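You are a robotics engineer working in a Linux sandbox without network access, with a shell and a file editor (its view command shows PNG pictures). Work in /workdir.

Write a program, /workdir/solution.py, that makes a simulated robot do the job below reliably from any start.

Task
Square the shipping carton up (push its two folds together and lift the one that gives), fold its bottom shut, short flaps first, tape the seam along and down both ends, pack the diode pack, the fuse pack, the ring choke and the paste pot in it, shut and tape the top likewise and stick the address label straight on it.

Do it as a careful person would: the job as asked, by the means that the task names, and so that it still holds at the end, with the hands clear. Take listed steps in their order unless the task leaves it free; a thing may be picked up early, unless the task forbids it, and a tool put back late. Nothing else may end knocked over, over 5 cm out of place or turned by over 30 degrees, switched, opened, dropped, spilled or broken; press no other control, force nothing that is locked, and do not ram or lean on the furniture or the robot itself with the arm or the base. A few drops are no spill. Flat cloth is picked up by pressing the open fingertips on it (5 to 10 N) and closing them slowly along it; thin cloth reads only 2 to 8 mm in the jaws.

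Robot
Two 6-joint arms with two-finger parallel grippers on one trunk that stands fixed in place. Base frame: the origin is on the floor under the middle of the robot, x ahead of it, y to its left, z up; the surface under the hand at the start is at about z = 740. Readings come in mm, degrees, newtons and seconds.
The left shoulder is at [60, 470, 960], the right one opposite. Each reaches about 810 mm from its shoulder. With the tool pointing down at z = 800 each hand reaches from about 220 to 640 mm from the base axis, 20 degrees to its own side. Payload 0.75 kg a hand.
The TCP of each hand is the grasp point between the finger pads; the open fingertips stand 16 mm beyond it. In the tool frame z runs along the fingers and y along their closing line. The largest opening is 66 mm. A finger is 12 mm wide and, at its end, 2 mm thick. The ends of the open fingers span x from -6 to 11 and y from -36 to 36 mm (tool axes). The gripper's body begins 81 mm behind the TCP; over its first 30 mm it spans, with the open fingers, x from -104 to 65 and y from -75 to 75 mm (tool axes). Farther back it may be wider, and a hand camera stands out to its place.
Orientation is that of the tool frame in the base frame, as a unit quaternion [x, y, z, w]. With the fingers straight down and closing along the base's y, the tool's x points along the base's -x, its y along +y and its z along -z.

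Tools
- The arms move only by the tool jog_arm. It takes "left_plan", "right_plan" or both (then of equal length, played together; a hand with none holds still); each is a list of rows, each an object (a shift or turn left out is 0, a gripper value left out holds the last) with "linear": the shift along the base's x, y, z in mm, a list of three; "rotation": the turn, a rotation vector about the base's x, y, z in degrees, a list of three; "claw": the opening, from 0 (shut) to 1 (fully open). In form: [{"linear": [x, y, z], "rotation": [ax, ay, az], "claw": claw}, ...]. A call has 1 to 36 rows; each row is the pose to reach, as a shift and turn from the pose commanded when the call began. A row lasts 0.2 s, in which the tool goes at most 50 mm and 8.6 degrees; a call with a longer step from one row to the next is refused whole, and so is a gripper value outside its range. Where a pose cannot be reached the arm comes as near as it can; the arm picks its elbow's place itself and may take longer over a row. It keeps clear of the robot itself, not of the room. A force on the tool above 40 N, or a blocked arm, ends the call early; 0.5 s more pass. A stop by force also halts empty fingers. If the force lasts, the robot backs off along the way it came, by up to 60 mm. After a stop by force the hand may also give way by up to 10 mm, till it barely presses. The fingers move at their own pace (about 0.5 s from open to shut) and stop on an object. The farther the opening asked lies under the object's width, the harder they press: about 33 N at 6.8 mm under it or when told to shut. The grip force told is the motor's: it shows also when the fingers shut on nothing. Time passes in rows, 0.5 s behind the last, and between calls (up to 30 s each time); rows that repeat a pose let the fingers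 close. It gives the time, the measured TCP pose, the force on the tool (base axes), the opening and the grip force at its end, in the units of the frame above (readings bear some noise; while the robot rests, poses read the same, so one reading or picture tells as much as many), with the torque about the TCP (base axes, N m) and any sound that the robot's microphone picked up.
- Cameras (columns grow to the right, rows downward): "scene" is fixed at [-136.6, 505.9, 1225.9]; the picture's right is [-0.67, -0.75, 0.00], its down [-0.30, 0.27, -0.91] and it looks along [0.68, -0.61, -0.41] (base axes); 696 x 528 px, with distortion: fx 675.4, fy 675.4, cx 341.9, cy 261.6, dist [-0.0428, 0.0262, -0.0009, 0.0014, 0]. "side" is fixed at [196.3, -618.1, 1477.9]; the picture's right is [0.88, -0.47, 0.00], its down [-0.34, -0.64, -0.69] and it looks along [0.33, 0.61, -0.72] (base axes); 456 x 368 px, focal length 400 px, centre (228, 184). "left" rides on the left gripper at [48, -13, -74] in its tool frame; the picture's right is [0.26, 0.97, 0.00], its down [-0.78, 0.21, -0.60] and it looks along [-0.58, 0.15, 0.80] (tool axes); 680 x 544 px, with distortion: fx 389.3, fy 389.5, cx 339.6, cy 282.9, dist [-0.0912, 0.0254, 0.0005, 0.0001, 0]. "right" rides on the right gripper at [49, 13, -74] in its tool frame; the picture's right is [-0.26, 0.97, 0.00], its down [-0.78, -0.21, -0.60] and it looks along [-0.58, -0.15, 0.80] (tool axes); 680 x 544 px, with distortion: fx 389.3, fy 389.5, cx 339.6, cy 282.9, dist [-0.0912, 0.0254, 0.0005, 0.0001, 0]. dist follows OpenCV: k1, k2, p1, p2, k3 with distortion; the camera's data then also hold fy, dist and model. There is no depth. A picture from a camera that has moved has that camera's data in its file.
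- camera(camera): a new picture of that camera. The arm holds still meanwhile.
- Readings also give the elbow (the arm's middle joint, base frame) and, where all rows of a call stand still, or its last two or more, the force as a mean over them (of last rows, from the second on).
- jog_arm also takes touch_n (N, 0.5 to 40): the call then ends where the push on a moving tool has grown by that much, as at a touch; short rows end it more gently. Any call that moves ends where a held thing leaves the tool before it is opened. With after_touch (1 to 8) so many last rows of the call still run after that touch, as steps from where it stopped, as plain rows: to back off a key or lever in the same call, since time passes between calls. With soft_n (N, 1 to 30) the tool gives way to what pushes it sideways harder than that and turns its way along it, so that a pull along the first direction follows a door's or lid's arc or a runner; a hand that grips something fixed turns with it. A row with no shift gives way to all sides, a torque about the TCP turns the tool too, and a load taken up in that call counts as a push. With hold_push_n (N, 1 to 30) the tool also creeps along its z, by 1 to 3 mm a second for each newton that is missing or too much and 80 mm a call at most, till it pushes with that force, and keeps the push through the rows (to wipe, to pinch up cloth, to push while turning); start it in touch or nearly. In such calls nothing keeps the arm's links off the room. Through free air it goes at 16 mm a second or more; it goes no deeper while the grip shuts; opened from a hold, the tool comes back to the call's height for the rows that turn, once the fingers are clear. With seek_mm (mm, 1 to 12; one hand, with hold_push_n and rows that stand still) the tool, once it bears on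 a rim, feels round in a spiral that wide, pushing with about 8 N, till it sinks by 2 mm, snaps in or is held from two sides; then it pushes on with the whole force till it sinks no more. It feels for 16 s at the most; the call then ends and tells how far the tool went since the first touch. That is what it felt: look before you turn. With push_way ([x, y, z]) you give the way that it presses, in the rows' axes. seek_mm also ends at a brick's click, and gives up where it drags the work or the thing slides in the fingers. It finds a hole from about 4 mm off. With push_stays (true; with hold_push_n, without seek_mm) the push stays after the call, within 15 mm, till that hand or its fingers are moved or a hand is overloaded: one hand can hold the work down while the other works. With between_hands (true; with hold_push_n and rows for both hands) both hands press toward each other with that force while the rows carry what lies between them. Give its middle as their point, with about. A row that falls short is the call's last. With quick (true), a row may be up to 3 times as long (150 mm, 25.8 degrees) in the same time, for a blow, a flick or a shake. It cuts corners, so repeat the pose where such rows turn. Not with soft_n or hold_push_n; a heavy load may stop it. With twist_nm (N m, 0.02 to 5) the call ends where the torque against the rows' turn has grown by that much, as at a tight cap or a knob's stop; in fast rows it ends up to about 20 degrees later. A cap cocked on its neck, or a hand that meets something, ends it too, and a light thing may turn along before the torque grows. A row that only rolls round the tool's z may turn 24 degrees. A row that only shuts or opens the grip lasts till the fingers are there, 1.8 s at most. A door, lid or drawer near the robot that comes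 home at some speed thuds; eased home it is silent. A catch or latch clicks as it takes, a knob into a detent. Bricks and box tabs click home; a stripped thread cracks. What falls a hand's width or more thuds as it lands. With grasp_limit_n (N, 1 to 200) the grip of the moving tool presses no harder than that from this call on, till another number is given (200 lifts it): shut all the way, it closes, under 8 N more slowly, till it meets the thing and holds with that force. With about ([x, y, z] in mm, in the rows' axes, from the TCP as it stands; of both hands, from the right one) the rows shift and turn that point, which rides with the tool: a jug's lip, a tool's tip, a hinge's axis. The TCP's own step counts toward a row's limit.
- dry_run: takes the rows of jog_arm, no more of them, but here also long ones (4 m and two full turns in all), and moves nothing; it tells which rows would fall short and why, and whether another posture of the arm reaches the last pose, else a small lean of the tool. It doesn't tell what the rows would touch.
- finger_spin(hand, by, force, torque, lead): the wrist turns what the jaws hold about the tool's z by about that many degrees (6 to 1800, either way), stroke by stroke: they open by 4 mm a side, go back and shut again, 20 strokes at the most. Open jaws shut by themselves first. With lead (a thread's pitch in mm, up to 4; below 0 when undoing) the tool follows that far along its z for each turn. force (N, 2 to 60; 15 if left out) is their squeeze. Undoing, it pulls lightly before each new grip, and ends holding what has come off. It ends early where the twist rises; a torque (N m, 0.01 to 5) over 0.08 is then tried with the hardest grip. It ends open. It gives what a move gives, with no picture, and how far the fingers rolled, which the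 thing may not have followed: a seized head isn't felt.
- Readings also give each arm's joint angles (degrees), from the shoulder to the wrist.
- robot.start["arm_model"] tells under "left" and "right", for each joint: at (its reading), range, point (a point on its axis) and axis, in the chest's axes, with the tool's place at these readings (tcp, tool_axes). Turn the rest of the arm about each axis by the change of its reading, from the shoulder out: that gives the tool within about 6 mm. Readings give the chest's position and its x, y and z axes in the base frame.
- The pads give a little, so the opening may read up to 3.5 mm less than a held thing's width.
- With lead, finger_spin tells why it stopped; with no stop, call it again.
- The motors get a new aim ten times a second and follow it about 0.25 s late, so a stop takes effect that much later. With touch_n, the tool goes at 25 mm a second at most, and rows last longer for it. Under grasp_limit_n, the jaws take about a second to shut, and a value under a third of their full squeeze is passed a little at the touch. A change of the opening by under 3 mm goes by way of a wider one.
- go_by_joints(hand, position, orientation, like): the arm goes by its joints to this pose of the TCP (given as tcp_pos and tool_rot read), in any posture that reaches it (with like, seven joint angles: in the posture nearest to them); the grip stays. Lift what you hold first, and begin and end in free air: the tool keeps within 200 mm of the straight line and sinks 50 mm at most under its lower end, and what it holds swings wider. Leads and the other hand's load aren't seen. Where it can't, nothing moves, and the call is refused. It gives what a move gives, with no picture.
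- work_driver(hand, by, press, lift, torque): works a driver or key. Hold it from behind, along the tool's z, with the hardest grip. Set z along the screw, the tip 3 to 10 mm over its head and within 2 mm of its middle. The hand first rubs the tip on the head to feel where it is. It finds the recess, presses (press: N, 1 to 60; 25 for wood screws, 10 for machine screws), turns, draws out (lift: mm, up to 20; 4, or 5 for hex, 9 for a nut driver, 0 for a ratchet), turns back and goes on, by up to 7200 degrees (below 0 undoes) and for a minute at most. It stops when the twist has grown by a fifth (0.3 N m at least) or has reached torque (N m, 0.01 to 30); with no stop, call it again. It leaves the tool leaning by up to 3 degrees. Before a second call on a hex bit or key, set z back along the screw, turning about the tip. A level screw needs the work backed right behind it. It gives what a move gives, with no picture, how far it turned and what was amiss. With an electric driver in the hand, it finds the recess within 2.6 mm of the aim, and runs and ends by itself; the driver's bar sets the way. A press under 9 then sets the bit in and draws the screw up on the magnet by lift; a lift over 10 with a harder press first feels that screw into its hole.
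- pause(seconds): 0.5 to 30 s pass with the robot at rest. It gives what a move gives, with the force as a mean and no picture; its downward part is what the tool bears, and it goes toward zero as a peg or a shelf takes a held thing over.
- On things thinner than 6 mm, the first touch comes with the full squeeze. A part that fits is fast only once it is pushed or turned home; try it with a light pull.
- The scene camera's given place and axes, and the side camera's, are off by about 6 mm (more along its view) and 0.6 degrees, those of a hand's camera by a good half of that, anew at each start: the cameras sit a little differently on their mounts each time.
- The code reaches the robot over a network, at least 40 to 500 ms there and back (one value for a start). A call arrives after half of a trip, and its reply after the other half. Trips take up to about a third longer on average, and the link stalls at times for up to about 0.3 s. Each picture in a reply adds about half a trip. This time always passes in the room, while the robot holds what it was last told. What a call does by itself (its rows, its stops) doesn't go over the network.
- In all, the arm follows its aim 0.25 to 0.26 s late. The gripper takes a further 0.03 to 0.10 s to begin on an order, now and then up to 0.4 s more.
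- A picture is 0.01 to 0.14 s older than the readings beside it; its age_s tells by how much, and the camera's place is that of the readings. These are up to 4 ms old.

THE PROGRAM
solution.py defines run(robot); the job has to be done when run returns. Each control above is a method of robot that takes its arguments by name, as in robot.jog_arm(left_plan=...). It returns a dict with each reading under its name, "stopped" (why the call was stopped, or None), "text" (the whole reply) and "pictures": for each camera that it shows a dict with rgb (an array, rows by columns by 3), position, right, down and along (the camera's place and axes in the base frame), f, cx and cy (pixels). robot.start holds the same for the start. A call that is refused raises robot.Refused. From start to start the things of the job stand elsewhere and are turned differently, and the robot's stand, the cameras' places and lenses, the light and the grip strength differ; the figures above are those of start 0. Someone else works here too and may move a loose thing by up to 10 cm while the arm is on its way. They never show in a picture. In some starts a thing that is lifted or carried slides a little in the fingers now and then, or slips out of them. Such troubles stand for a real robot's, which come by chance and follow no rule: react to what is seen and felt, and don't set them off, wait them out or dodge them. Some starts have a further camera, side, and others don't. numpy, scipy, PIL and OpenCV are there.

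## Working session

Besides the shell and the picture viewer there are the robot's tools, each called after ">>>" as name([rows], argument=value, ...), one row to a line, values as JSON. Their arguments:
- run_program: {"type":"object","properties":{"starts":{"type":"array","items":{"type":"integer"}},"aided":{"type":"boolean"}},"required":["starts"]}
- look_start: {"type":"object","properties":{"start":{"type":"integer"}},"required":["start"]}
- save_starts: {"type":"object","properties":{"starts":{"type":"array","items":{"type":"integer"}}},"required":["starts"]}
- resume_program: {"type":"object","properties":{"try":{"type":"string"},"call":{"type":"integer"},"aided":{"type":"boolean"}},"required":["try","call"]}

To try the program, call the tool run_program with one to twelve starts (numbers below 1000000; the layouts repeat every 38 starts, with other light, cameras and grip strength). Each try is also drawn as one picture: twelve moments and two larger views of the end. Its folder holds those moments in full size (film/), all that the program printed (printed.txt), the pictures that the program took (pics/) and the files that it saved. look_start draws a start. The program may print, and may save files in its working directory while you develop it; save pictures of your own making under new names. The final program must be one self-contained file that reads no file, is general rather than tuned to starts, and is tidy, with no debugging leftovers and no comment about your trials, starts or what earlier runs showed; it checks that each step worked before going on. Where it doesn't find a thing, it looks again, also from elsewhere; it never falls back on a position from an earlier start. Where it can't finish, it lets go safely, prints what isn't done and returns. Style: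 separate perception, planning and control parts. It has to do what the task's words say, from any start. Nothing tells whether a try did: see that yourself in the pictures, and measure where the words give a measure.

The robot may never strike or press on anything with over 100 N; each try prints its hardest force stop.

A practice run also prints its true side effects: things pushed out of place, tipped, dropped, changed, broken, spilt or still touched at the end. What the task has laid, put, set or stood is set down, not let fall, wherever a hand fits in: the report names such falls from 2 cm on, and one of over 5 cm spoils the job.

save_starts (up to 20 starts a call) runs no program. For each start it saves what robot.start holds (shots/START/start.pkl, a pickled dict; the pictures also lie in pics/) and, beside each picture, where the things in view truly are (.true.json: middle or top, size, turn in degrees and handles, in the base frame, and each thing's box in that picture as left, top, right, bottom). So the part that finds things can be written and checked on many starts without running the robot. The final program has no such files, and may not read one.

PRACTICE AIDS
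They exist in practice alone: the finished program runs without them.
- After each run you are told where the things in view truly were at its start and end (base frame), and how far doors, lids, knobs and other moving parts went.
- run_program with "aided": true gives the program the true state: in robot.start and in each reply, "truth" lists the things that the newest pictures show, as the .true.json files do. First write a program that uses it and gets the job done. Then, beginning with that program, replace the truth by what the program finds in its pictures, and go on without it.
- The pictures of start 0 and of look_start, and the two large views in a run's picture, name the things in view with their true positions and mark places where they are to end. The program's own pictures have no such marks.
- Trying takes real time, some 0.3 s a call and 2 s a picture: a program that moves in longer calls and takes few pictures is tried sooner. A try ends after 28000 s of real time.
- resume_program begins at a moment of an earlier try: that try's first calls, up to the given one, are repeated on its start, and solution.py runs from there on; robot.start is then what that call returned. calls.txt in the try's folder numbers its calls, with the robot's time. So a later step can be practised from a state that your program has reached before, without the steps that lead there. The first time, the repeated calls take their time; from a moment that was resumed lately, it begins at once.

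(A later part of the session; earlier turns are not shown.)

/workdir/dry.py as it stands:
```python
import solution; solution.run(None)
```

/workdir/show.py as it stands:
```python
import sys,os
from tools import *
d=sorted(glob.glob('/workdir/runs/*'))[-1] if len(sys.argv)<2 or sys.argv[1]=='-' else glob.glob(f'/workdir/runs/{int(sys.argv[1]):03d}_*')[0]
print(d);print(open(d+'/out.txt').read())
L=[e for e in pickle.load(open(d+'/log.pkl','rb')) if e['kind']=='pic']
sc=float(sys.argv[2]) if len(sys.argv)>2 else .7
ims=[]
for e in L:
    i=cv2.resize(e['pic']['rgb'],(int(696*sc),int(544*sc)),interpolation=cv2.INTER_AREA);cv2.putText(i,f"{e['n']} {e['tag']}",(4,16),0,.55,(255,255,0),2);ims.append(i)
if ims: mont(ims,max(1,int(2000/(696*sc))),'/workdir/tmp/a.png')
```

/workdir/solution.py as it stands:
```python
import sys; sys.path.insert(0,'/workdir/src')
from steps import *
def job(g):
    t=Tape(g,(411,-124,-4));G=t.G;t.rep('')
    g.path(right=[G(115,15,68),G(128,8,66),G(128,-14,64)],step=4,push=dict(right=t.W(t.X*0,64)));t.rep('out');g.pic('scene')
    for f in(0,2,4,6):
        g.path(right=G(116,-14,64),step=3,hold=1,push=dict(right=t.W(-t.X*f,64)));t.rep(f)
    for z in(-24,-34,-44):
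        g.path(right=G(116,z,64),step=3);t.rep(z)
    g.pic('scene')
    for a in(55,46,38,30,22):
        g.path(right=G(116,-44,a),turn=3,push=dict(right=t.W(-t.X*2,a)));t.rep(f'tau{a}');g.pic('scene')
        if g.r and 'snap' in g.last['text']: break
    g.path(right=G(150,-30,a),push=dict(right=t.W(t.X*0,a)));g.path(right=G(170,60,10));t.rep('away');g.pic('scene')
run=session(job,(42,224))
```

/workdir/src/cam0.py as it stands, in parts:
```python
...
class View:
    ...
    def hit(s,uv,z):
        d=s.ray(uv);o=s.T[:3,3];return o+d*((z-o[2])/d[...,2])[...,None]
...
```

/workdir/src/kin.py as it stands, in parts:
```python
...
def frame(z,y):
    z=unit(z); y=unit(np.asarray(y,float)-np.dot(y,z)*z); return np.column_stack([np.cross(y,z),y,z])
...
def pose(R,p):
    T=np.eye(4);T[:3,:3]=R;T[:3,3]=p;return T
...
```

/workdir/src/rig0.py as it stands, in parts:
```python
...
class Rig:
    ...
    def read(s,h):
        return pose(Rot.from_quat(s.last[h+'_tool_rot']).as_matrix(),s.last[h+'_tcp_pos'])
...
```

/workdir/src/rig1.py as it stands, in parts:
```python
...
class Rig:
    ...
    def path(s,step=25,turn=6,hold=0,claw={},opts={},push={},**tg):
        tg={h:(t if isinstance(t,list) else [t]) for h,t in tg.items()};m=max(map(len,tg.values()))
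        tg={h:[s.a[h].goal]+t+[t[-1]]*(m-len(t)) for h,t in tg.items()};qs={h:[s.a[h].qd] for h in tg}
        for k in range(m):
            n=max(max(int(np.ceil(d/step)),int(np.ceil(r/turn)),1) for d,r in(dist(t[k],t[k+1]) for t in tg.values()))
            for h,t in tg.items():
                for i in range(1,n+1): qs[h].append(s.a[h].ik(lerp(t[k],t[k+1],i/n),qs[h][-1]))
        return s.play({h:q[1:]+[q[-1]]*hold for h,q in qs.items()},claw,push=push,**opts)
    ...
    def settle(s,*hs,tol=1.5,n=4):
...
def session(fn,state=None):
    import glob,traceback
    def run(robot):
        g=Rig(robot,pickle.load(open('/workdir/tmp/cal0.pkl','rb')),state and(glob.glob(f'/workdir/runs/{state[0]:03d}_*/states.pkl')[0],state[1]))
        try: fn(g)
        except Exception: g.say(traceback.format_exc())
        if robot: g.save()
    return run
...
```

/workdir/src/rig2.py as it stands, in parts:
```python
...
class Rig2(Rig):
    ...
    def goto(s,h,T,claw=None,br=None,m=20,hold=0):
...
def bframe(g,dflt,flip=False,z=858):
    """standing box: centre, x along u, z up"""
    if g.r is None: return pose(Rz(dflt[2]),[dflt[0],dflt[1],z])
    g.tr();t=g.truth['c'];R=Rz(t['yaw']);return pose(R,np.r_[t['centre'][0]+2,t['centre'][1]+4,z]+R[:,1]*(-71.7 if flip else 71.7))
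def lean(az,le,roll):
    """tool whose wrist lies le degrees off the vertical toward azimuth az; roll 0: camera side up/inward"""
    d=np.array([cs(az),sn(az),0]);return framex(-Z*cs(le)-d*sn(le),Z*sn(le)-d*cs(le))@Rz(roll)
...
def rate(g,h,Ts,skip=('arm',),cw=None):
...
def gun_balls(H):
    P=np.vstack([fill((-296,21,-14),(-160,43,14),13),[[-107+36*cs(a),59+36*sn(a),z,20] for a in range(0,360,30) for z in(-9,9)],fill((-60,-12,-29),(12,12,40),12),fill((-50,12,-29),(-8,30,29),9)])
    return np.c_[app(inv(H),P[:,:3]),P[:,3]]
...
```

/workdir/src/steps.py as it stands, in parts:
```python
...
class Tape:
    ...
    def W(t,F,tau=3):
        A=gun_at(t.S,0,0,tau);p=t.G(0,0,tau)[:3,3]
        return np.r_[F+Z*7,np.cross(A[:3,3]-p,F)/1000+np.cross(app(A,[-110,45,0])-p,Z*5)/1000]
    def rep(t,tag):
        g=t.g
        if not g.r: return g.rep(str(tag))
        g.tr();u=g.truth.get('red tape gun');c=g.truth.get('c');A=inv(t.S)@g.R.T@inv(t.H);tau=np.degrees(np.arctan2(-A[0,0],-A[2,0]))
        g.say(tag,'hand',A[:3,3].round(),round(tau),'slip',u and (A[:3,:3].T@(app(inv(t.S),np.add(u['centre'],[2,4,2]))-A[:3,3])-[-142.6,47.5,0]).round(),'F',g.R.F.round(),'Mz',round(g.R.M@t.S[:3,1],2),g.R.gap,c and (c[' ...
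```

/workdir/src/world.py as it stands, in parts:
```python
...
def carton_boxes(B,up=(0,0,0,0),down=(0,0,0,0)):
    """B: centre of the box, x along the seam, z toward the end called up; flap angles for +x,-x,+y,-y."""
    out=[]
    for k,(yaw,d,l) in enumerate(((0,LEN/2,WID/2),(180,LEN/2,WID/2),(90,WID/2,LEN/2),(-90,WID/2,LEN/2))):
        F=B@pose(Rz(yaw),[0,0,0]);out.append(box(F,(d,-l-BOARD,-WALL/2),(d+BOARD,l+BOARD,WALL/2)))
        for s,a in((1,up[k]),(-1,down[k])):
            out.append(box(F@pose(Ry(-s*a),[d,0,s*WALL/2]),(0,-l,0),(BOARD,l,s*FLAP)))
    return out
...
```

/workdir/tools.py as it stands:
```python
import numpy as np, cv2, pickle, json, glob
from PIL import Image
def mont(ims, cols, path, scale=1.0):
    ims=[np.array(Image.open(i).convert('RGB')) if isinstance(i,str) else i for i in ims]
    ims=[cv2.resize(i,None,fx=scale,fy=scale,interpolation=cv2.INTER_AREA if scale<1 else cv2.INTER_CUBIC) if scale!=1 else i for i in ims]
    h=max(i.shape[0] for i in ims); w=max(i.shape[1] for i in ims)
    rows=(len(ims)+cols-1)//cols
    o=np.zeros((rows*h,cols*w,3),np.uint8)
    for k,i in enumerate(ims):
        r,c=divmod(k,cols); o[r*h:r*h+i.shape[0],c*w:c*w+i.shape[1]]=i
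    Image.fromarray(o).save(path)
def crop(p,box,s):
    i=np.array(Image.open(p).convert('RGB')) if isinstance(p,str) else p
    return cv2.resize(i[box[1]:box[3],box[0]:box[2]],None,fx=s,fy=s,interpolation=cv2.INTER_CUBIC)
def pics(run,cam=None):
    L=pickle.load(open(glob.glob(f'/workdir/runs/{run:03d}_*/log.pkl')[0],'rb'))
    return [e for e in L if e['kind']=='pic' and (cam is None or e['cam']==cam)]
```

View /workdir/tmp/a.png

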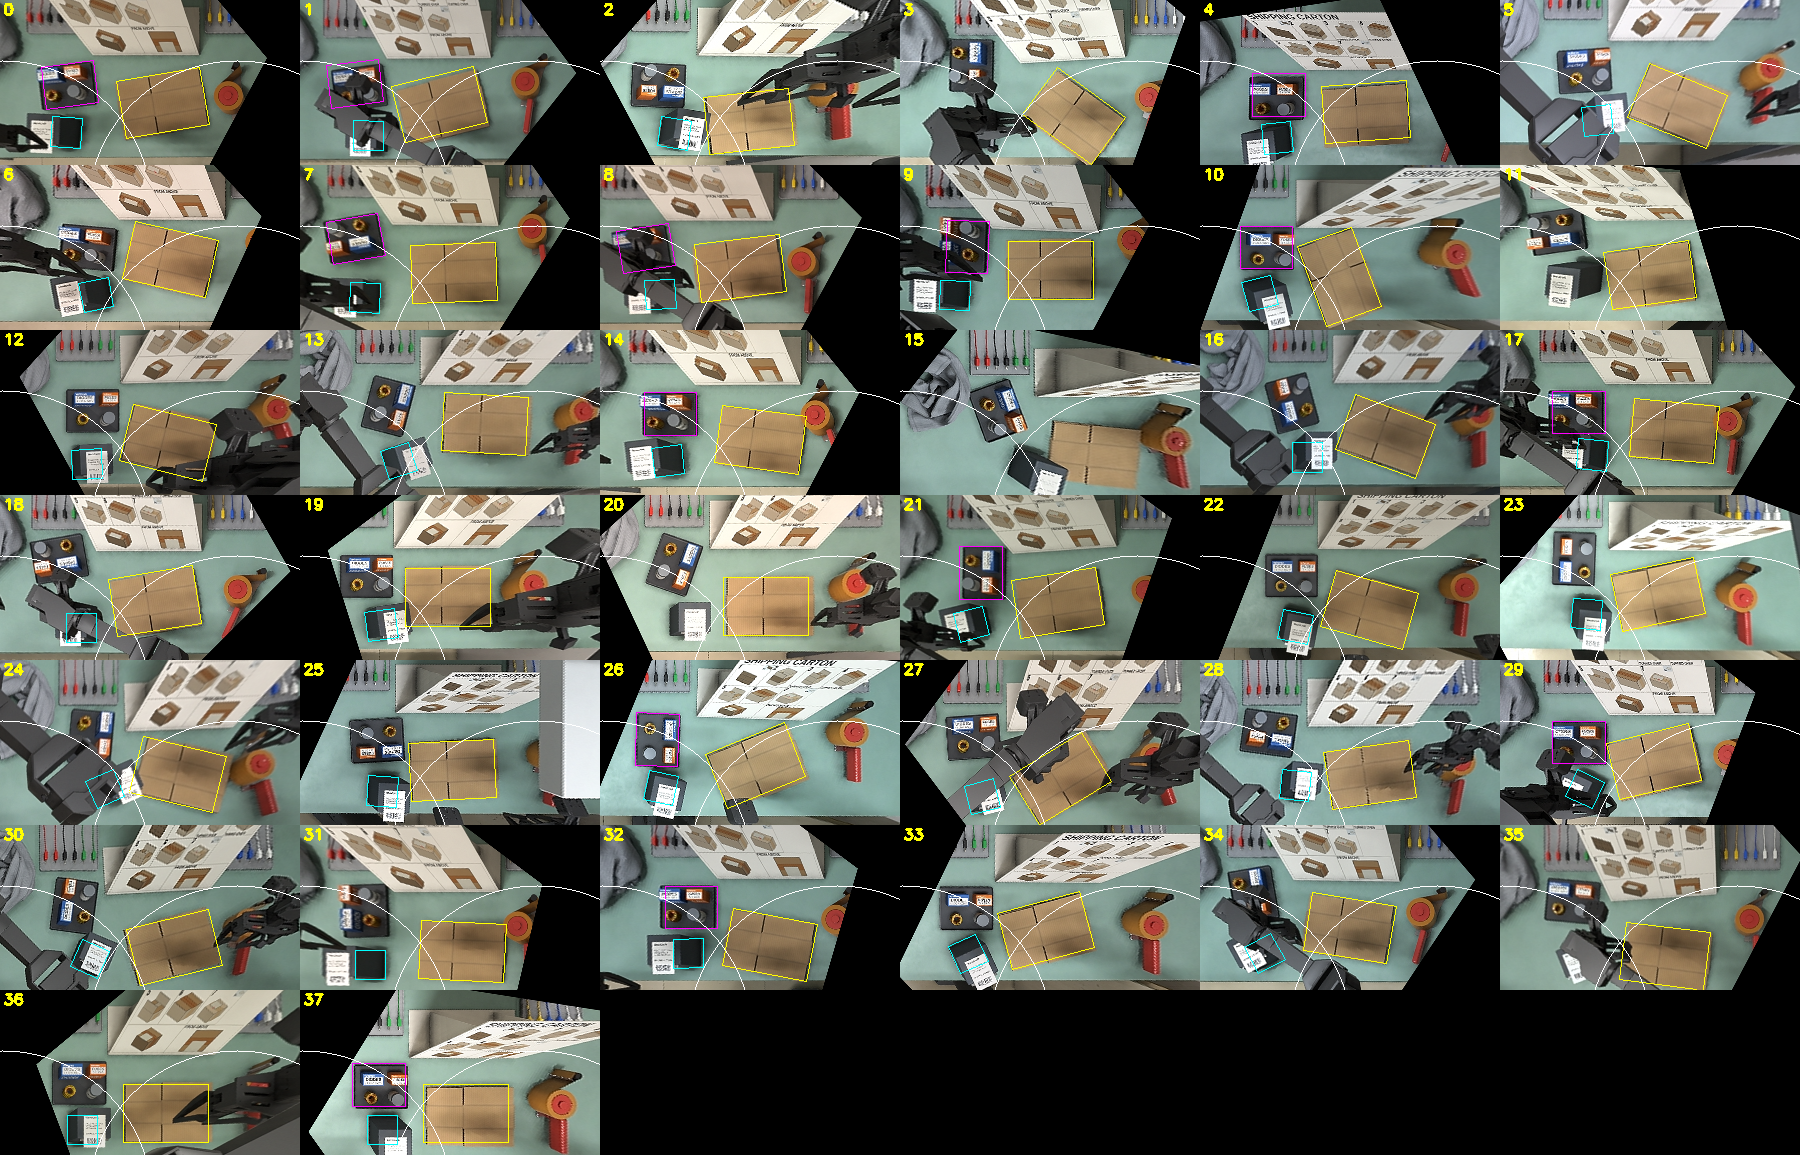

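```bash
cd /workdir; cat tmp/s.py; for r in 022 023 025 027; do echo "--- $r"; cat runs/${r}_*/solution.py; done; echo --- 14; cat runs/014_*/solution.py; echo --- 12; cat runs/012_*/solution.py
```

```text
import sys;sys.path.insert(0,'/workdir/src')
from steps import *
W=world0();res=[]
def Hb(b,flip,X=-192): return pose(frame([sn(b),0,-cs(b)],[0,flip,0]),[X,32,0])@pose(np.eye(3),[0,0,10])
tool=np.vstack([finger_balls(22)[::6],body_balls('right')]);obs=W['table']+W['stand']+W['card']
for te,ts in((50,4),(50,-15),(58,-15)):
 for b in(20,30,41,50,65,85):
  for flip in(1,-1):
   Hh=Hb(b,flip,-192 if b<45 else -215);out=[]
   way=[(-128,-38,ts),(-116,20,ts),(-60,13,(ts+4)/2),(0,13,10),(30,13,22),(60,13,34),(85,13,te-8),(110,13,te),(125,-42,te),(116,-42,42),(116,-42,33)]
   L=[gun_at(I4,*w)@Hh for w in way]
   for az in range(70,200,10):
    for x in(390,420,450,480):
     for y in(-190,-160,-130,-100,-70):
      for br in(0,1):
        sc=99;why=''
        for top in(907,838):
            S=pose(Rz(az),[x,y,top]);Q=[ik_all('right',S@l) for l in L]
            if not all(Q): sc=-99;break
            Q=np.array([q[br] for q in Q]);d=dict(lim=min(margin(q) for q in Q),sing=np.abs(Q[:,4]).min()-10,elb=Q[:,2].min()-58,jump=70-np.abs(np.diff(Q,axis=0)).max())
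            if min(d.values())>0: P,r=arm_balls('right',Q,tool);d['obs']=box_gaps(P,r,obs).min()
            k=min(d,key=d.get)
            if d[k]<sc: sc=d[k];why=k
        out.append((int(sc),az,x,y,br,why))
   out.sort(reverse=True);seen=set();o=[]
   for e in out:
       if e[1] not in seen and e[0]>0: seen.add(e[1]);o.append(e)
   print(te,ts,b,flip,o[:3],flush=True)
--- 022
import sys; sys.path.insert(0,'/workdir/src')
from rig1 import *
def job(g):
    C=cframe(g);u,w,z=C[:3,:3].T
    P=lambda a,b,c:app(C,[a,b,c])
    RL=Rz(-25)@framex(w*sn(54)-z*cs(54),-z);RR=g.R.goal[:3,:3]
    oL=(8,0,16);oR=(8,0,16)
    def arc(th,r=135,o=3.5): return tip(RR,P(100+r*cs(th)+o*sn(th),-15,3.5+r*sn(th)-o*cs(th)),oR)
    g.jmove(left=tip(RL,P(25,-150,100),oL),right=sh(arc(21,165),[0,0,60]))
    g.path(left=[tip(RL,P(25,-135,12),oL),tip(RL,P(40,-106,9),oL)],right=[arc(10,165),arc(10,150)]);g.settle('left');g.rep('in')
    g.path(left=tip(RL,P(38,-108,-6),oL),step=6);g.rep('pin')
    g.path(right=[arc(a,133,max(3.5,20-(a-20)/3)) for a in range(25,91,5)],step=12);g.rep('90','right')
    for top in(100,112,122,130):
        g.path(right=[arc(a) for a in np.linspace(90,top,6)],step=10,hold=1);g.rep(f'top{top}','right')
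        if top==130: g.pic('scene')
        g.path(right=[arc(a,135,3.5) for a in np.linspace(top,top-45,6)],step=12,hold=1);g.rep('free','right')
    g.pic('scene');g.pic('left')
run=session(job,(14,58))
--- 023
import sys; sys.path.insert(0,'/workdir/src')
from rig1 import *
def job(g):
    C=cframe(g);u,w,z=C[:3,:3].T
    P=lambda a,b,c:app(C,[a,b,c])
    RR=g.R.goal[:3,:3];oR=(8,0,16)
    def arc(th,r=133,o=3.5): return tip(RR,P(100+r*cs(th)+o*sn(th),-15,3.5+r*sn(th)-o*cs(th)),oR)
    g.path(right=[arc(a) for a in np.linspace(85,50,6)],step=12,hold=1);g.rep('free','right')
    for top in(136,143,150):
        g.path(right=[arc(a) for a in np.linspace(70,top,12)],step=10,hold=1);g.rep(f'top{top}','right')
        if top==150: g.pic('scene')
        g.path(right=[arc(a) for a in np.linspace(top,60,12)],step=12,hold=1);g.rep('free','right')
        g.path(right=g.R.goal,hold=25);g.rep('later','right')
    g.pic('scene');g.pic('left')
run=session(job,(22,71))
--- 025
import sys; sys.path.insert(0,'/workdir/src')
from rig2 import *
def job(g):
    C=cframe(g);u,w,z=C[:3,:3].T
    B=C@pose(np.eye(3),[0,0,73.5])     # box centre
    cb=lambda B:carton_boxes(B@pose(Rx(90),[0,0,0]))
    g.w['carton']=cb(B)
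    def hand(h,B,d,az,lean):
        s=SIGN[h];a=np.array([0,-sn(az),cs(az)]);n=np.array([s,0,0.])
        T=B@tip(framex(-a*cs(lean)-n*sn(lean),-n),[s*(103.5+d),0,5],(8,0,16))
        if h=='left': T=tip(Rz(-90)@framex(-a*cs(lean)-n*sn(lean),-n),app(T,(8,0,16)),(8,0,16))
        return T
    g.path(left=[sh(g.L.goal,-w*40+z*15),sh(g.L.goal,-w*45+z*70)],right=sh(g.R.goal,z*70))
    Bs=[]
    for a in np.arange(0,91,7.5):
        h=73.5*cs(a)+115*sn(a)+8;s=a/90
        Bs.append(pose(Rz(-83-7*s)@Rx(-a),[B[0,3]*(1-s)+420*s,B[1,3]*(1-s)-90*s,742+h]))
    g.gapc=dict(left=0,right=56);par={}
    for h in HANDS:
        c=sorted([(rate(g,h,[hand(h,b,d,az,le) for b,d in [(B,25)]+[(b,0) for b in Bs]],cw=[cb(b) for b in [B]+Bs]),az,le) for az in(-30,-15,0,15,30,45,60) for le in(35,40,45,55,65,75)],key=lambda x:-x[0][0])
        g.say(h,c[:5]);par[h]=c[0]
    hands=lambda B,d:{h:hand(h,B,d,*par[h][1:]) for h in HANDS}
    for h,T in hands(B,25).items(): g.goto(h,T,claw=.85*(h=='right'),br=par[h][0][1])
    g.settle('left','right');g.rep('over');g.pic('scene')
    g.path(**hands(B,-2),step=8);g.rep('touch');g.path(**hands(B,-14),step=8);g.rep('squeeze')
    P=[hands(b,-14) for b in Bs];g.w['carton']=[]
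    g.path(**{h:[p[h] for p in P[:7]] for h in HANDS},step=12);g.rep('45');g.pic('scene')
    g.path(**{h:[p[h] for p in P[7:]] for h in HANDS},step=12);g.rep('90')
    B=pose(Rz(-90)@Rx(-90),[420,-90,742+113]);g.w['carton']=cb(B);g.path(**hands(B,-14),step=4);g.rep('down')
    g.path(**hands(B,30),step=8);g.rep('free');g.pic('scene');g.pic('side')
run=session(job,(23,82))
--- 027
import sys; sys.path.insert(0,'/workdir/src')
from rig2 import *
def job(g):
    B=bframe(g,(424,-93,-90));g.w['carton']=carton_boxes(B);g.gapc=dict(left=0,right=0)
    def at(h,th,R,d=0,r=50):
        s=SIGN[h];n=B[:3,0]*s;m=n*cs(th)+Z*sn(th)
        return tip(R,B[:3,3]+n*100+Z*42+(Z*cs(th)-n*sn(th))*r+m*(3.5+d),support(R,m))
    ths=[0,30,60,90,115,135];cw=[carton_boxes(B,(t,t,0,0)) for t in ths];R={}
    for h in HANDS:
        s=SIGN[h];p,br=best(g,h,lambda az,le,ro:[at(h,t,lean(-90*s+az,le,ro)) for t in ths],prod((-30,0,30),(22,28),range(-180,180,30)),cw)
        R[h]=lean(-90*s+p[0],*p[1:]);g.goto(h,at(h,0,R[h],20),claw=0,br=br)
    g.settle(*HANDS);g.rep('by');g.w['carton']=[];t0=0
    g.path(**{h:at(h,0,R[h]) for h in HANDS},step=6)
    N=lambda h,t:-(B[:3,0]*SIGN[h]*cs(t)+Z*sn(t))
    for t1,f in((30,2),(60,3),(90,4),(120,4),(135,4),(150,4)):
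        g.path(**{h:[at(h,t,R[h]) for t in np.arange(t0+7.5,t1+1,7.5)] for h in HANDS},push={h:N(h,t1)*f for h in HANDS});g.rep(str(t1));t0=t1
    g.pic('scene')
    for t in(0,10,30):
        if t:
            g.path(**{h:[at(h,t,R[h]) for t in np.arange(82.5,151,7.5)] for h in HANDS},push={h:N(h,t1)*f for h in HANDS});g.rep('in');wait(g,t);g.rep('held')
        g.path(**{h:[at(h,t,R[h]) for t in np.arange(142.5,60,-7.5)] for h in HANDS},push={h:Z*0 for h in HANDS});g.rep('off')
    g.path(**{h:sh(g.a[h].goal,-R[h][:,2]*70) for h in HANDS},step=8);g.rep('off');wait(g,10);g.rep('later');g.pic('side')
run=session(job,(25,95))
--- 14
import sys; sys.path.insert(0,'/workdir/src')
from rig1 import *
def job(g):
    C=cframe(g);u,w,z=C[:3,:3].T
    P=lambda a,b,c:app(C,[a,b,c])
    RL=g.L.goal[:3,:3];RR=g.R.goal[:3,:3]
    oL=(-2,0,16);oR=(8,0,16)
    def where():
        K=cframe(g);a=app(inv(K)@g.L.T,oL);b=app(inv(K)@g.R.T,oR);g.say('tips',a,b)
    for th,d in((15,44),(25,42),(35,38),(45,30),(55,20),(60,15)):
        g.path(left=tip(RL,P(-102+d*.3,0,3),oL),right=tip(RR,P(98+140*cs(th)-d,-d*.2,2+140*sn(th)),oR),step=8,hold=1);g.rep(f'th{th}','right');where()
    g.pic('scene');g.pic('side');g.rep('')
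    g.path(right=tip(RR,P(200+140*cs(th),0,2+140*sn(th)),oR),step=12,hold=1);g.rep(f'free','right')
    g.path(right=g.R.goal,hold=10);g.rep('later','right')
    g.path(left=tip(RL,P(-130,0,150),oL),hold=20);g.rep('later','right')
    g.pic('scene');g.pic('side');g.pic('left');g.pic('right')
run=session(job,(12,43))
--- 12
import sys; sys.path.insert(0,'/workdir/src')
from rig1 import *
def cframe(g):
    t=g.truth['c'];return pose(Rz(t['yaw']),[t['centre'][0]+2,t['centre'][1]+4,742])
def job(g):
    g.tr();C=cframe(g);u,w,z=C[:3,:3].T
    P=lambda a,b,c:app(C,[a,b,c])
    RL=framex(u*sn(24)-z*cs(24),-u); RR=framex(-u*sn(19)-z*cs(19),-u)
    oL=(-2,0,16);oR=(8,0,16);zl,zr=-.3,-1.1
    def where():
        K=cframe(g);a=app(inv(K)@g.L.T,oL);b=app(inv(K)@g.R.T,oR);g.say('tips',a-[0,0,zl],b-[0,0,zr])
    for hl,hr in((3.5,7),(4.5,8.5),(5.5,5.5)):
        C=cframe(g);u,w,z=C[:3,:3].T
        g.path(left=tip(RL,P(-112,0,zl+hl+8),oL),right=tip(RR,P(250,0,zr+hr+8),oR),step=14)
        g.path(left=tip(RL,P(-110,0,zl+hl),oL),right=tip(RR,P(248,0,zr+hr),oR),step=4);g.settle('left','right',tol=.7,n=3)
        g.path(left=tip(RL,P(-102,0,zl+hl),oL),right=tip(RR,P(234,0,zr+hr-2),oR),step=4)
        g.tr();where()
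        for d in(25,48):
            g.path(left=tip(RL,P(-102+d*.45,-d*.3,zl+hl),oL),right=tip(RR,P(240-d,-d*.15,zr+hr-2),oR),step=8,hold=2);g.rep(f'in{d}');where()
        if hr==7: g.pic('left');g.pic('right')
        g.path(left=tip(RL,P(-102+d*.45,-d*.3,zl+hl),oL),right=tip(RR,P(240-d,-d*.15,zr+hr+15),oR),step=4,hold=2);g.rep(f'lift');where()
        g.path(left=tip(RL,P(-110,0,zl+hl),oL),right=tip(RR,P(250,0,zr+hr),oR),step=14);g.tr()
run=session(job,(11,22))
```

```bash
cd /workdir; sed -i 's/for te,ts in((50,4),(50,-15),(58,-15)):/for te,ts in((50,4),):/; s/for b in(20,30,41,50,65,85):/for b in(10,20,30,43):/; s/range(70,200,10)/range(80,220,10)/' tmp/s.py; time python3 tmp/s.py; python3 - <<'E'
import sys,pickle;sys.path.insert(0,'/workdir/src')
from cam0 import *
st=pickle.load(open('/workdir/shots/0/start.pkl','rb'));v=View(st['pictures']['scene'])
print(v.hit(np.array([[440,148],[696,228],[696,265],[240,527],[110,430.]]),742))
E
```

```text
50 4 10 1 [(11, 180, 390, -160, 0, 'lim'), (9, 100, 390, -190, 1, 'elb'), (8, 170, 450, -190, 0, 'lim')]
50 4 10 -1 [(18, 170, 420, -160, 1, 'sing'), (15, 160, 450, -190, 1, 'sing'), (13, 180, 390, -130, 1, 'elb')]
50 4 20 1 [(3, 180, 420, -190, 0, 'elb'), (1, 190, 390, -190, 0, 'elb'), (1, 110, 390, -160, 1, 'sing')]
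50 4 20 -1 [(5, 170, 450, -190, 1, 'sing'), (4, 180, 390, -100, 1, 'elb'), (1, 190, 390, -190, 1, 'elb')]
50 4 30 1 []
50 4 30 -1 []
50 4 43 1 []
50 4 43 -1 [(16, 140, 450, -130, 0, 'sing'), (16, 130, 480, -190, 0, 'sing'), (15, 150, 390, -70, 0, 'elb')]
[[1085.  -962.7  742. ]
 [ 325.8 -861.4  742. ]
 [ 249.2 -675.5  742. ]
 [ 281.3  260.7  742. ]
 [ 500.2  290.1  742. ]]
real	0m17.436s
user	0m15.705s
sys	0m0.296s
```

```bash
cd /workdir; cat > solution.py <<'E'
import sys; sys.path.insert(0,'/workdir/src')
from steps import *
def capacity(g,t,fs):
    G=t.G;g.path(right=G(100,45,65),push=dict(right=t.W(Z*0,65)));g.path(right=G(80,14,65),step=5)
    for f in fs:
        g.path(right=G(80,13,65),hold=2,push=dict(right=t.W(-Z*f,65)));t.rep(f)
        if g.r and g.R.gap>25: break
    g.path(right=G(100,45,65),push=dict(right=t.W(Z*0,65)),step=8);g.path(right=G(170,60,0));t.rep('off')
def job(g):
    t=Tape(g,(413,-120,-3));t.rep('')
    capacity(g,t,(4,6,8,9,10,11))
    n=np.array([8,0,-29.]);G1=pose(Rz(0),[435,-480,771]);n0=app(G1,n)
    def way(H): return [pose(R,n0+s*np.array([20,30,0])+Z*dz-R@n)@H for s,dz,R in[(s,0,Rz(-85*s)@Ry(65*s)) for s in np.linspace(0,1,13)]+[(1,60,Rz(-90)@Ry(90))]]
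    P=way(H);g.path(right=P[-1],push=dict(right=Z*5));g.path(right=P[-2],step=8);g.path(right=P[-3:5:-1],push=dict(right=Z*4));t.rep('half');g.path(right=P[5::-1],push=dict(right=Z*0));t.rep('down');g.pic('scene')
    g.held['right']=np.zeros((0,4));g.path(right=P[0],claw=dict(right=.55),hold=3);H2=sh(H,[0,0,-22]);P=way(H2);g.path(right=P[0],step=6);g.settle('right');g.pic('right')
    g.path(right=P[0],claw=dict(right=0),hold=4);g.rep('shut','right');g.pic('right');t.H=H2;g.held['right']=gun_balls(H2)
    g.path(right=[sh(P[0],[30,0,0])],push=dict(right=Z*2));g.path(right=P[1:7],push=dict(right=Z*2));g.path(right=P[7:-1],push=dict(right=Z*4));g.path(right=P[-1],push=dict(right=Z*5));g.pic('scene')
    g.path(right=t.G(170,60,0));t.rep('back');capacity(g,t,(4,6,8,10,12,14,16));g.pic('scene')
run=session(job,(43,247))
E
python3 dry.py
```

```text
247 [ 413. -120.  858.]
247  [ 49.  38.  71.  44.  41. 114.] [ 46. -19. 129. 109.  46.  49.]
247 4 [ 49.  38.  71.  44.  41. 114.] [ 59.  -8. 150. 142.  59. -45.]
247 6 [ 49.  38.  71.  44.  41. 114.] [ 59.  -8. 150. 142.  59. -45.]
247 8 [ 49.  38.  71.  44.  41. 114.] [ 59.  -8. 150. 142.  59. -45.]
247 9 [ 49.  38.  71.  44.  41. 114.] [ 59.  -8. 150. 142.  59. -45.]
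247 10 [ 49.  38.  71.  44.  41. 114.] [ 59.  -8. 150. 142.  59. -45.]
247 11 [ 49.  38.  71.  44.  41. 114.] [ 59.  -8. 150. 142.  59. -45.]
247 off [ 49.  38.  71.  44.  41. 114.] [ 39. -14. 125. 105.  53.  62.]
247   near right table.held:0@14/15
247   near right table.held:0@0/12
247 half [ 49.  38.  71.  44.  41. 114.] [  9.  19. 111.  23.  76.  38.]
247   near right table.held:0@11/12 stand.held:-31@11/12
247 down [ 49.  38.  71.  44.  41. 114.] [  7.   8. 155.  -3.  19.   6.]
247 settle 0 [array([0., 0.])]
247 shut [  7.  15. 155.  -3.  12.   6.]
247   near right table.fing:-1@1/2 table.held:-0@1/2 stand.held:-16@0/2
247   near right table.held:0@0/12 stand.held:-19@1/12
247   near right table.held:0@11/12
247 back [ 49.  38.  71.  44.  41. 114.] [ 42. -11. 123. 107.  50.  60.]
247 4 [ 49.  38.  71.  44.  41. 114.] [ 61.  -5. 146. 145.  58. -47.]
247 6 [ 49.  38.  71.  44.  41. 114.] [ 61.  -5. 146. 145.  58. -47.]
247 8 [ 49.  38.  71.  44.  41. 114.] [ 61.  -5. 146. 145.  58. -47.]
247 10 [ 49.  38.  71.  44.  41. 114.] [ 61.  -5. 146. 145.  58. -47.]
247 12 [ 49.  38.  71.  44.  41. 114.] [ 61.  -5. 146. 145.  58. -47.]
247 14 [ 49.  38.  71.  44.  41. 114.] [ 61.  -5. 146. 145.  58. -47.]
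247 16 [ 49.  38.  71.  44.  41. 114.] [ 61.  -5. 146. 145.  58. -47.]
247 off [ 49.  38.  71.  44.  41. 114.] [ 42. -11. 123. 107.  50.  60.]
```

```bash
cd /workdir; python3 - <<'E'
s=open('solution.py').read()
s=s.replace("G1=pose(Rz(0),[435,-480,771])","G1=pose(Rz(-45),[368,-450,771])").replace("Rz(-85*s)@Ry(65*s)","Rz(-45-40*s)@Ry(65*s)").replace("np.array([20,30,0])","np.array([70,20,0])").replace("g.path(right=[sh(P[0],[30,0,0])],push=dict(right=Z*2));","")
s=s.replace("pose(R,n0+s*np.array([70,20,0])","pose(R,n0+min(s*4,1)*np.array([50,0,0])+s*np.array([20,20,0])")
open('solution.py','w').write(s)
E
python3 dry.py | grep -v '^247 [0-9]'
```

```text
247 [ 413. -120.  858.]
247  [ 49.  38.  71.  44.  41. 114.] [ 46. -19. 129. 109.  46.  49.]
247 off [ 49.  38.  71.  44.  41. 114.] [ 39. -14. 125. 105.  53.  62.]
247   near right table.held:0@14/15
247   near right table.held:0@0/12
247 half [ 49.  38.  71.  44.  41. 114.] [ 12.  20. 109.  33.  66.  57.]
247   near right table.held:0@11/12
247 down [ 49.  38.  71.  44.  41. 114.] [ 42.  15. 139.  -3.  27.  86.]
247   near right table.fing:2@3/4
247 settle 0 [array([0., 0.])]
247 shut [ 42.  20. 139.  -3.  23.  86.]
247   near right table.fing:2@1/12 table.held:0@0/12
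247   near right table.held:0@11/12
247 back [ 49.  38.  71.  44.  41. 114.] [ 42. -11. 123. 107.  50.  60.]
247 off [ 49.  38.  71.  44.  41. 114.] [ 42. -11. 123. 107.  50.  60.]
```

>>> resume_program(try="043_start0", call=247, aided=true)

```text
start 0: the program ran to its end; ended at 631 s after 41 calls; force stops 0; side effects: parcel back bottom is still touched; parcel gun is still touched; picture: runs/044_start0/film.png
truly, at the start (base frame, mm): shipping carton middle [476.0, -103.0, 742.0], turned -80.0 degrees; diode pack middle [593.0, 246.0, 759.0], turned -83.0 degrees; shipping carton inside top [437.0, -110.0, 813.0], turned -80.0 degrees; fuse pack middle [604.0, 150.0, 760.0], turned -83.0 degrees; ring choke middle [517.0, 240.0, 756.0], turned -83.0 degrees; paste pot middle [528.0, 146.0, 760.0], turned -83.0 degrees; address label middle [344.0, 214.0, 815.0], turned -93.0 degrees; label feeder middle [370.0, 213.0, 777.0], turned -93.0 degrees; shipping carton left bottom flap middle [395.0, -87.0, 748.0], turned to 0.0 degrees (shut 90.0, open 0.0); shipping carton front bottom flap middle [396.0, -117.0, 742.0], turned to 0.0 degrees (shut 90.0, open 0.0); shipping carton left wall middle [471.0, -74.0, 748.0], turned to 2.0 degrees (shut 90.0, open 0.0); shipping carton back bottom flap middle [419.0, -255.0, 751.0], turned to 0.0 degrees (shut 90.0, open 0.0); goods tray middle [560.0, 200.0, 746.0], turned -83.0 degrees; shipping carton left top flap middle [548.0, -61.0, 748.0], turned to 0.0 degrees (shut 90.0, open 0.0); shipping carton right bottom flap middle [428.0, -284.0, 744.0], turned to -0.0 degrees (shut 90.0, open 0.0); shipping carton back wall middle [499.0, -241.0, 751.0], turned to 178.0 degrees (shut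 90.0, open 0.0)
truly, at the end (base frame, mm): shipping carton middle [407.0, -196.0, 856.0], turned -3.0 degrees; diode pack middle [593.0, 246.0, 759.0], turned -83.0 degrees; shipping carton inside top [411.0, -124.0, 896.0], turned -3.0 degrees; fuse pack middle [604.0, 150.0, 760.0], turned -83.0 degrees; paste pot middle [528.0, 146.0, 760.0], turned -83.0 degrees; address label middle [344.0, 214.0, 815.0], turned -93.0 degrees; shipping carton back bottom flap middle [420.0, -89.0, 902.0], turned to 90.2 degrees (shut 90.0, open 0.0); shipping carton back wall middle [422.0, -53.0, 856.0], turned to 92.8 degrees (shut 90.0, open 0.0); shipping carton left bottom flap middle [348.0, -122.0, 898.0], turned to 89.8 degrees (shut 90.0, open 0.0); red tape gun middle [293.0, -121.0, 1097.0], turned -63.0 degrees; shipping carton right bottom flap middle [481.0, -127.0, 898.0], turned to 89.8 degrees (shut 90.0, open 0.0); shipping carton front bottom flap middle [409.0, -160.0, 902.0], turned to 90.1 degrees (shut 90.0, open 0.0); shipping carton left wall middle [313.0, -118.0, 856.0], turned to 87.2 degrees (shut 90.0, open 0.0); shipping carton back top flap middle [422.0, -52.0, 775.0], turned to -1.1 degrees (shut 90.0, open 0.0); shipping carton left top flap middle [313.0, -119.0, 779.0], turned to 0.0 degrees (shut 90.0, open 0.0); shipping carton front top flap middle [407.0, -195.0, 775.0], turned to 2.1 degrees (shut 90.0, open 0.0)
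truly, parts that move: shipping carton left bottom flap turns from 90 (shut) to 0 (open) degrees: 0 at the start, 0 to 90 on the way, 89.8 at the end; shipping carton front bottom flap turns from 90 (shut) to 0 (open) degrees: 0 at the start, 0 to 90.3 on the way, 90.1 at the end; shipping carton left wall turns from 90 (shut) to 0 (open) degrees: 2 at the start, 2 to 87.3 on the way, 87.2 at the end; shipping carton back bottom flap turns from 90 (shut) to 0 (open) degrees: 0 at the start, 0 to 90.3 on the way, 90.2 at the end; shipping carton left top flap turns from 90 (shut) to 0 (open) degrees: 0 at the start, 0 to 0 on the way, 0 at the end; shipping carton right bottom flap turns from 90 (shut) to 0 (open) degrees: -0 at the start, -0 to 90 on the way, 89.8 at the end; shipping carton back wall turns from 90 (shut) to 0 (open) degrees: 178 at the start, 92.7 to 178 on the way, 92.8 at the end; shipping carton back top flap turns from 90 (shut) to 0 (open) degrees: -1.2 at the start, -1.3 to -0.6 on the way, -1.1 at the end
```

```bash
cd /workdir; python3 show.py - .6
```

```text
/workdir/runs/044_start0
247 [ 412.8 -119.4  858. ]
247  hand [168.  -3.  58.] 11 slip [7. 1. 2.] F [  1.   1. -10.] Mz -0.21 21.7 ([407.0, -195.0, 856.0], -3.0) 90.3 90.2
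250 !! ['heard: rip']
250 4 hand [78.  2. 13.] 67 slip [8. 3. 1.] F [ 2.  4. -3.] Mz 0.45 21.7 ([407.0, -196.0, 856.0], -3.0) 90.3 90.2
251 6 hand [78.  2. 12.] 66 slip [7. 3. 2.] F [0. 1. 5.] Mz 0.7 21.7 ([407.0, -196.0, 856.0], -3.0) 90.3 90.2
252 8 hand [79.  3.  9.] 65 slip [8. 5. 2.] F [0. 1. 1.] Mz 0.76 21.7 ([407.0, -196.0, 856.0], -3.0) 90.3 90.2
253 9 hand [80.  3.  7.] 65 slip [6. 5. 2.] F [-0. -0.  4.] Mz 0.91 21.8 ([407.0, -196.0, 856.0], -3.0) 90.3 90.2
254 10 hand [82.  4.  4.] 64 slip [6. 6. 1.] F [-0.  0.  4.] Mz 1.04 21.9 ([407.0, -196.0, 856.0], -3.0) 90.3 90.2
255 11 hand [83.  3.  3.] 63 slip [6. 6. 2.] F [ 1. -1.  4.] Mz 1.03 22.0 ([407.0, -196.0, 856.0], -3.0) 90.3 90.2
257 !! ['heard: snap']
257 off hand [162.   2.  56.] 2 slip [8. 2. 2.] F [-7. -4. -6.] Mz -0.15 21.5 ([407.0, -196.0, 856.0], -3.0) 90.3 90.2
260 half hand [ -44.  332. -138.] 37 slip [10. -3.  4.] F [11.  2. -6.] Mz -0.32 21.5 ([407.0, -196.0, 856.0], -3.0) 90.3 90.2
261 down hand [  26.  337. -138.] 90 slip [ 8. -2.  3.] F [4. 1. 5.] Mz -0.0 21.5 ([407.0, -196.0, 856.0], -3.0) 90.2 90.2
268 settle 3 [array([1.9, 0.1])]
270 shut | r e[ 0 -1 -2] F[-1 -2  4] gap16 bbf=90.2 btf=-1.0 fbf=90.2 ftf=2.0 lbf=89.9 lw=87.2 rbf=89.9 red tape gun[305.0, -330.0, 769.0]y-47.0t0
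276 back hand [174.  -0.  56.] -1 slip [9. 2. 5.] F [ 2.  0. -9.] Mz -0.03 15.8 ([407.0, -196.0, 856.0], -3.0) 90.2 90.1
279 4 hand [77. -1. 15.] 66 slip [10.  3.  4.] F [-1.  0.  5.] Mz 0.41 15.9 ([407.0, -196.0, 856.0], -3.0) 90.2 90.1
280 6 hand [78. -1. 13.] 66 slip [11.  4.  4.] F [1. 2. 1.] Mz 0.82 15.9 ([407.0, -196.0, 856.0], -3.0) 90.2 90.1
281 8 hand [78. -1. 13.] 66 slip [10.  4.  4.] F [0. 2. 7.] Mz 1.05 15.9 ([407.0, -196.0, 856.0], -3.0) 90.2 90.1
282 10 hand [79. -1. 11.] 65 slip [10.  5.  4.] F [ 0. -1.  7.] Mz 1.31 16.0 ([407.0, -196.0, 856.0], -3.0) 90.2 90.1
283 12 hand [82. -1.  8.] 64 slip [10.  6.  4.] F [ 0. -0.  4.] Mz 1.44 16.8 ([407.0, -196.0, 856.0], -3.0) 90.2 90.1
284 14 hand [86. -1.  3.] 63 slip [9. 8. 4.] F [0. 3. 6.] Mz 1.52 17.7 ([407.0, -196.0, 856.0], -3.0) 90.2 90.1
285 16 hand [89. -1. -1.] 61 slip [9. 9. 4.] F [-1.  2.  8.] Mz 1.52 18.4 ([407.0, -196.0, 856.0], -3.0) 90.2 90.1
287 off hand [164.   0.  58.] 2 slip [10.  3.  4.] F [-7. -5. -4.] Mz -0.19 15.8 ([407.0, -196.0, 856.0], -3.0) 90.2 90.1
```

View /workdir/tmp/a.png

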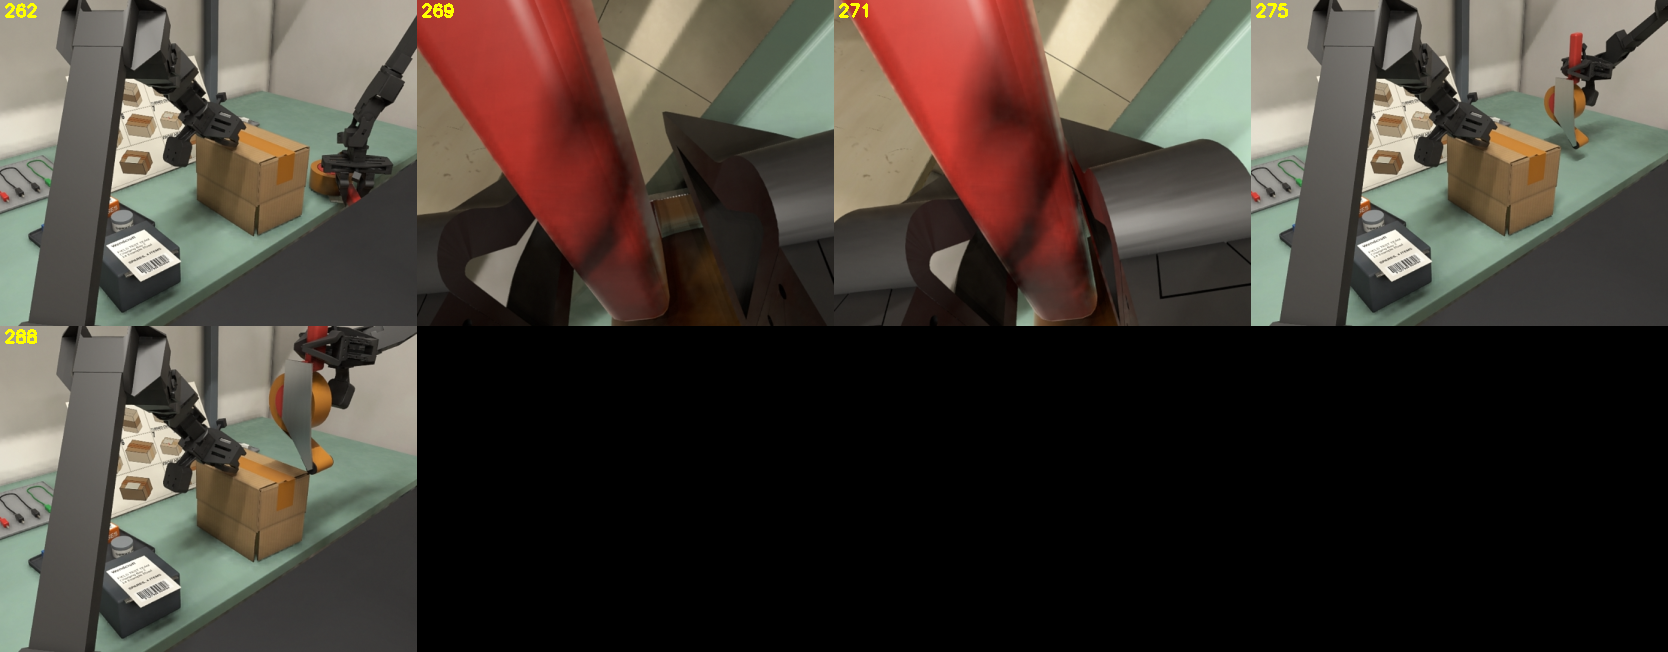

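```bash
cd /workdir
cat >> src/steps.py <<'E'
def look(g,h,p,az,el,d,roll=0,tag=''):
    """camera at distance d from p, seen from azimuth az / elevation el"""
    v=np.array([cs(az)*cs(el),sn(az)*cs(el),sn(el)]);c=[]
    for ro in([roll] if roll is not None else range(-180,180,20)):
        T=pose(frame(-v,-Z if el<85 else [cs(az),sn(az),0])@Rz(ro),np.asarray(p)+v*d)@inv(g.a[h].cam);c.append((rate(g,h,[T],skip=()),T))
    (sc,br,why),T=max(c,key=lambda x:x[0][0])
    if sc<0: return g.say('look fails',az,el,d,sc,why)
    g.goto(h,T,br=br,hold=2);return g.pic(h,tag)
E
cat > solution.py <<'E'
import sys; sys.path.insert(0,'/workdir/src')
from steps import *
def job(g):
    B=bframe(g,(413,-120,-3));g.w['carton']=carton_boxes(B,(90,90,90,90));g.w['gun']=[box(pose(Rz(-45),[368,-450,771]),(-296,-14,-29),(14,114,30))];g.gapc=dict(left=0,right=40)
    g.path(right=g.R.goal,left=g.L.goal,claw=dict(right=.6),hold=3,push=dict(left=Z*0,right=Z*0));g.path(right=sh(g.R.goal,Z*90),left=sh(g.L.goal,[0,20,80]))
    g.goto('left',pose(lean(130,10,0),[380,150,1000]),claw=1);g.rep('free')
    p=[330,216,815]
    for az,el,d in((150,75,190),(90,35,200),(0,50,200),(175,30,170),(120,15,210),(-90,50,200)): look(g,'left',p,az,el,d,None,f'{az} {el}')
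run=session(job,(44,262))
E
python3 dry.py
```

```text
262   near right gun.fing:-32@0/4
262   near right gun.fing:-32@0/4
262 Traceback (most recent call last):
  File "/workdir/src/rig2.py", line 71, in run
    try: fn(g)
         ~~^^^
  File "/workdir/solution.py", line 6, in job
    g.goto('left',pose(lean(130,10,0),[380,150,1000]),claw=1);g.rep('free')
    ~~~~~~^^^^^^^^^^^^^^^^^^^^^^^^^^^^^^^^^^^^^^^^^^^^^^^^^^^
  File "/workdir/src/rig2.py", line 32, in goto
    if not c: raise RuntimeError(f'goto: no ik {h} {T[:3,3]} {ik_all(h,T)}')
              ^^^^^^^^^^^^^^^^^^^^^^^^^^^^^^^^^^^^^^^^^^^^^^^^^^^^^^^^^^^^^^
RuntimeError: goto: no ik left [ 380.  150. 1000.] [array([ 44.6,  12.1,  86.3,   1. ,  71.6, 174.4]), array([  44.6,   12.1,   86.3, -179. ,  -71.6,   -5.6])]
```

>>> resume_program(try="044_start0", call=262, aided=true)

```text
start 0: the program ran to its end; ended at 593 s after 2 calls; force stops 0; side effects: none; picture: runs/045_start0/film.png
truly, at the start (base frame, mm): shipping carton middle [476.0, -103.0, 742.0], turned -80.0 degrees; diode pack middle [593.0, 246.0, 759.0], turned -83.0 degrees; shipping carton inside top [437.0, -110.0, 813.0], turned -80.0 degrees; fuse pack middle [604.0, 150.0, 760.0], turned -83.0 degrees; ring choke middle [517.0, 240.0, 756.0], turned -83.0 degrees; paste pot middle [528.0, 146.0, 760.0], turned -83.0 degrees; address label middle [344.0, 214.0, 815.0], turned -93.0 degrees; label feeder middle [370.0, 213.0, 777.0], turned -93.0 degrees; shipping carton left bottom flap middle [395.0, -87.0, 748.0], turned to 0.0 degrees (shut 90.0, open 0.0); shipping carton front bottom flap middle [396.0, -117.0, 742.0], turned to 0.0 degrees (shut 90.0, open 0.0); shipping carton left wall middle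 [471.0, -74.0, 748.0], turned to 2.0 degrees (shut 90.0, open 0.0); shipping carton back bottom flap middle [419.0, -255.0, 751.0], turned to 0.0 degrees (shut 90.0, open 0.0); goods tray middle [560.0, 200.0, 746.0], turned -83.0 degrees; shipping carton left top flap middle [548.0, -61.0, 748.0], turned to 0.0 degrees (shut 90.0, open 0.0); shipping carton right bottom flap middle [428.0, -284.0, 744.0], turned to -0.0 degrees (shut 90.0, open 0.0); shipping carton back wall middle [499.0, -241.0, 751.0], turned to 178.0 degrees (shut 90.0, open 0.0)
truly, at the end (base frame, mm): shipping carton middle [407.0, -195.0, 856.0], turned -3.0 degrees; diode pack middle [593.0, 246.0, 759.0], turned -83.0 degrees; shipping carton inside top [411.0, -124.0, 896.0], turned -3.0 degrees; fuse pack middle [604.0, 150.0, 760.0], turned -83.0 degrees; paste pot middle [528.0, 146.0, 760.0], turned -83.0 degrees; address label middle [344.0, 214.0, 815.0], turned -93.0 degrees; shipping carton back bottom flap middle [420.0, -88.0, 902.0], turned to 90.2 degrees (shut 90.0, open 0.0); red tape gun middle [303.0, -331.0, 769.0], turned -46.0 degrees; shipping carton back wall middle [422.0, -53.0, 856.0], turned to 92.8 degrees (shut 90.0, open 0.0); shipping carton left bottom flap middle [348.0, -122.0, 898.0], turned to 89.9 degrees (shut 90.0, open 0.0); shipping carton right bottom flap middle [481.0, -126.0, 898.0], turned to 89.9 degrees (shut 90.0, open 0.0); shipping carton front bottom flap middle [409.0, -160.0, 902.0], turned to 90.2 degrees (shut 90.0, open 0.0); shipping carton left wall middle [313.0, -118.0, 856.0], turned to 87.2 degrees (shut 90.0, open 0.0); shipping carton right wall middle [516.0, -130.0, 856.0], turned to 87.2 degrees (shut 90.0, open 0.0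); shipping carton front top flap middle [407.0, -195.0, 775.0], turned to 1.6 degrees (shut 90.0, open 0.0); shipping carton left top flap middle [313.0, -118.0, 779.0], turned to 0.0 degrees (shut 90.0, open 0.0)
truly, parts that move: shipping carton left bottom flap turns from 90 (shut) to 0 (open) degrees: 0 at the start, 0 to 90 on the way, 89.9 at the end; shipping carton front bottom flap turns from 90 (shut) to 0 (open) degrees: 0 at the start, 0 to 90.2 on the way, 90.2 at the end; shipping carton left wall turns from 90 (shut) to 0 (open) degrees: 2 at the start, 2 to 87.3 on the way, 87.2 at the end; shipping carton back bottom flap turns from 90 (shut) to 0 (open) degrees: 0 at the start, 0 to 90.3 on the way, 90.2 at the end; shipping carton left top flap turns from 90 (shut) to 0 (open) degrees: 0 at the start, 0 to 0 on the way, 0 at the end; shipping carton right bottom flap turns from 90 (shut) to 0 (open) degrees: -0 at the start, -0 to 90 on the way, 89.9 at the end; shipping carton back wall turns from 90 (shut) to 0 (open) degrees: 178 at the start, 92.7 to 178 on the way, 92.8 at the end; shipping carton back top flap turns from 90 (shut) to 0 (open) degrees: -0.8 at the start, -1.6 to -0.8 on the way, -1.6 at the end
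```

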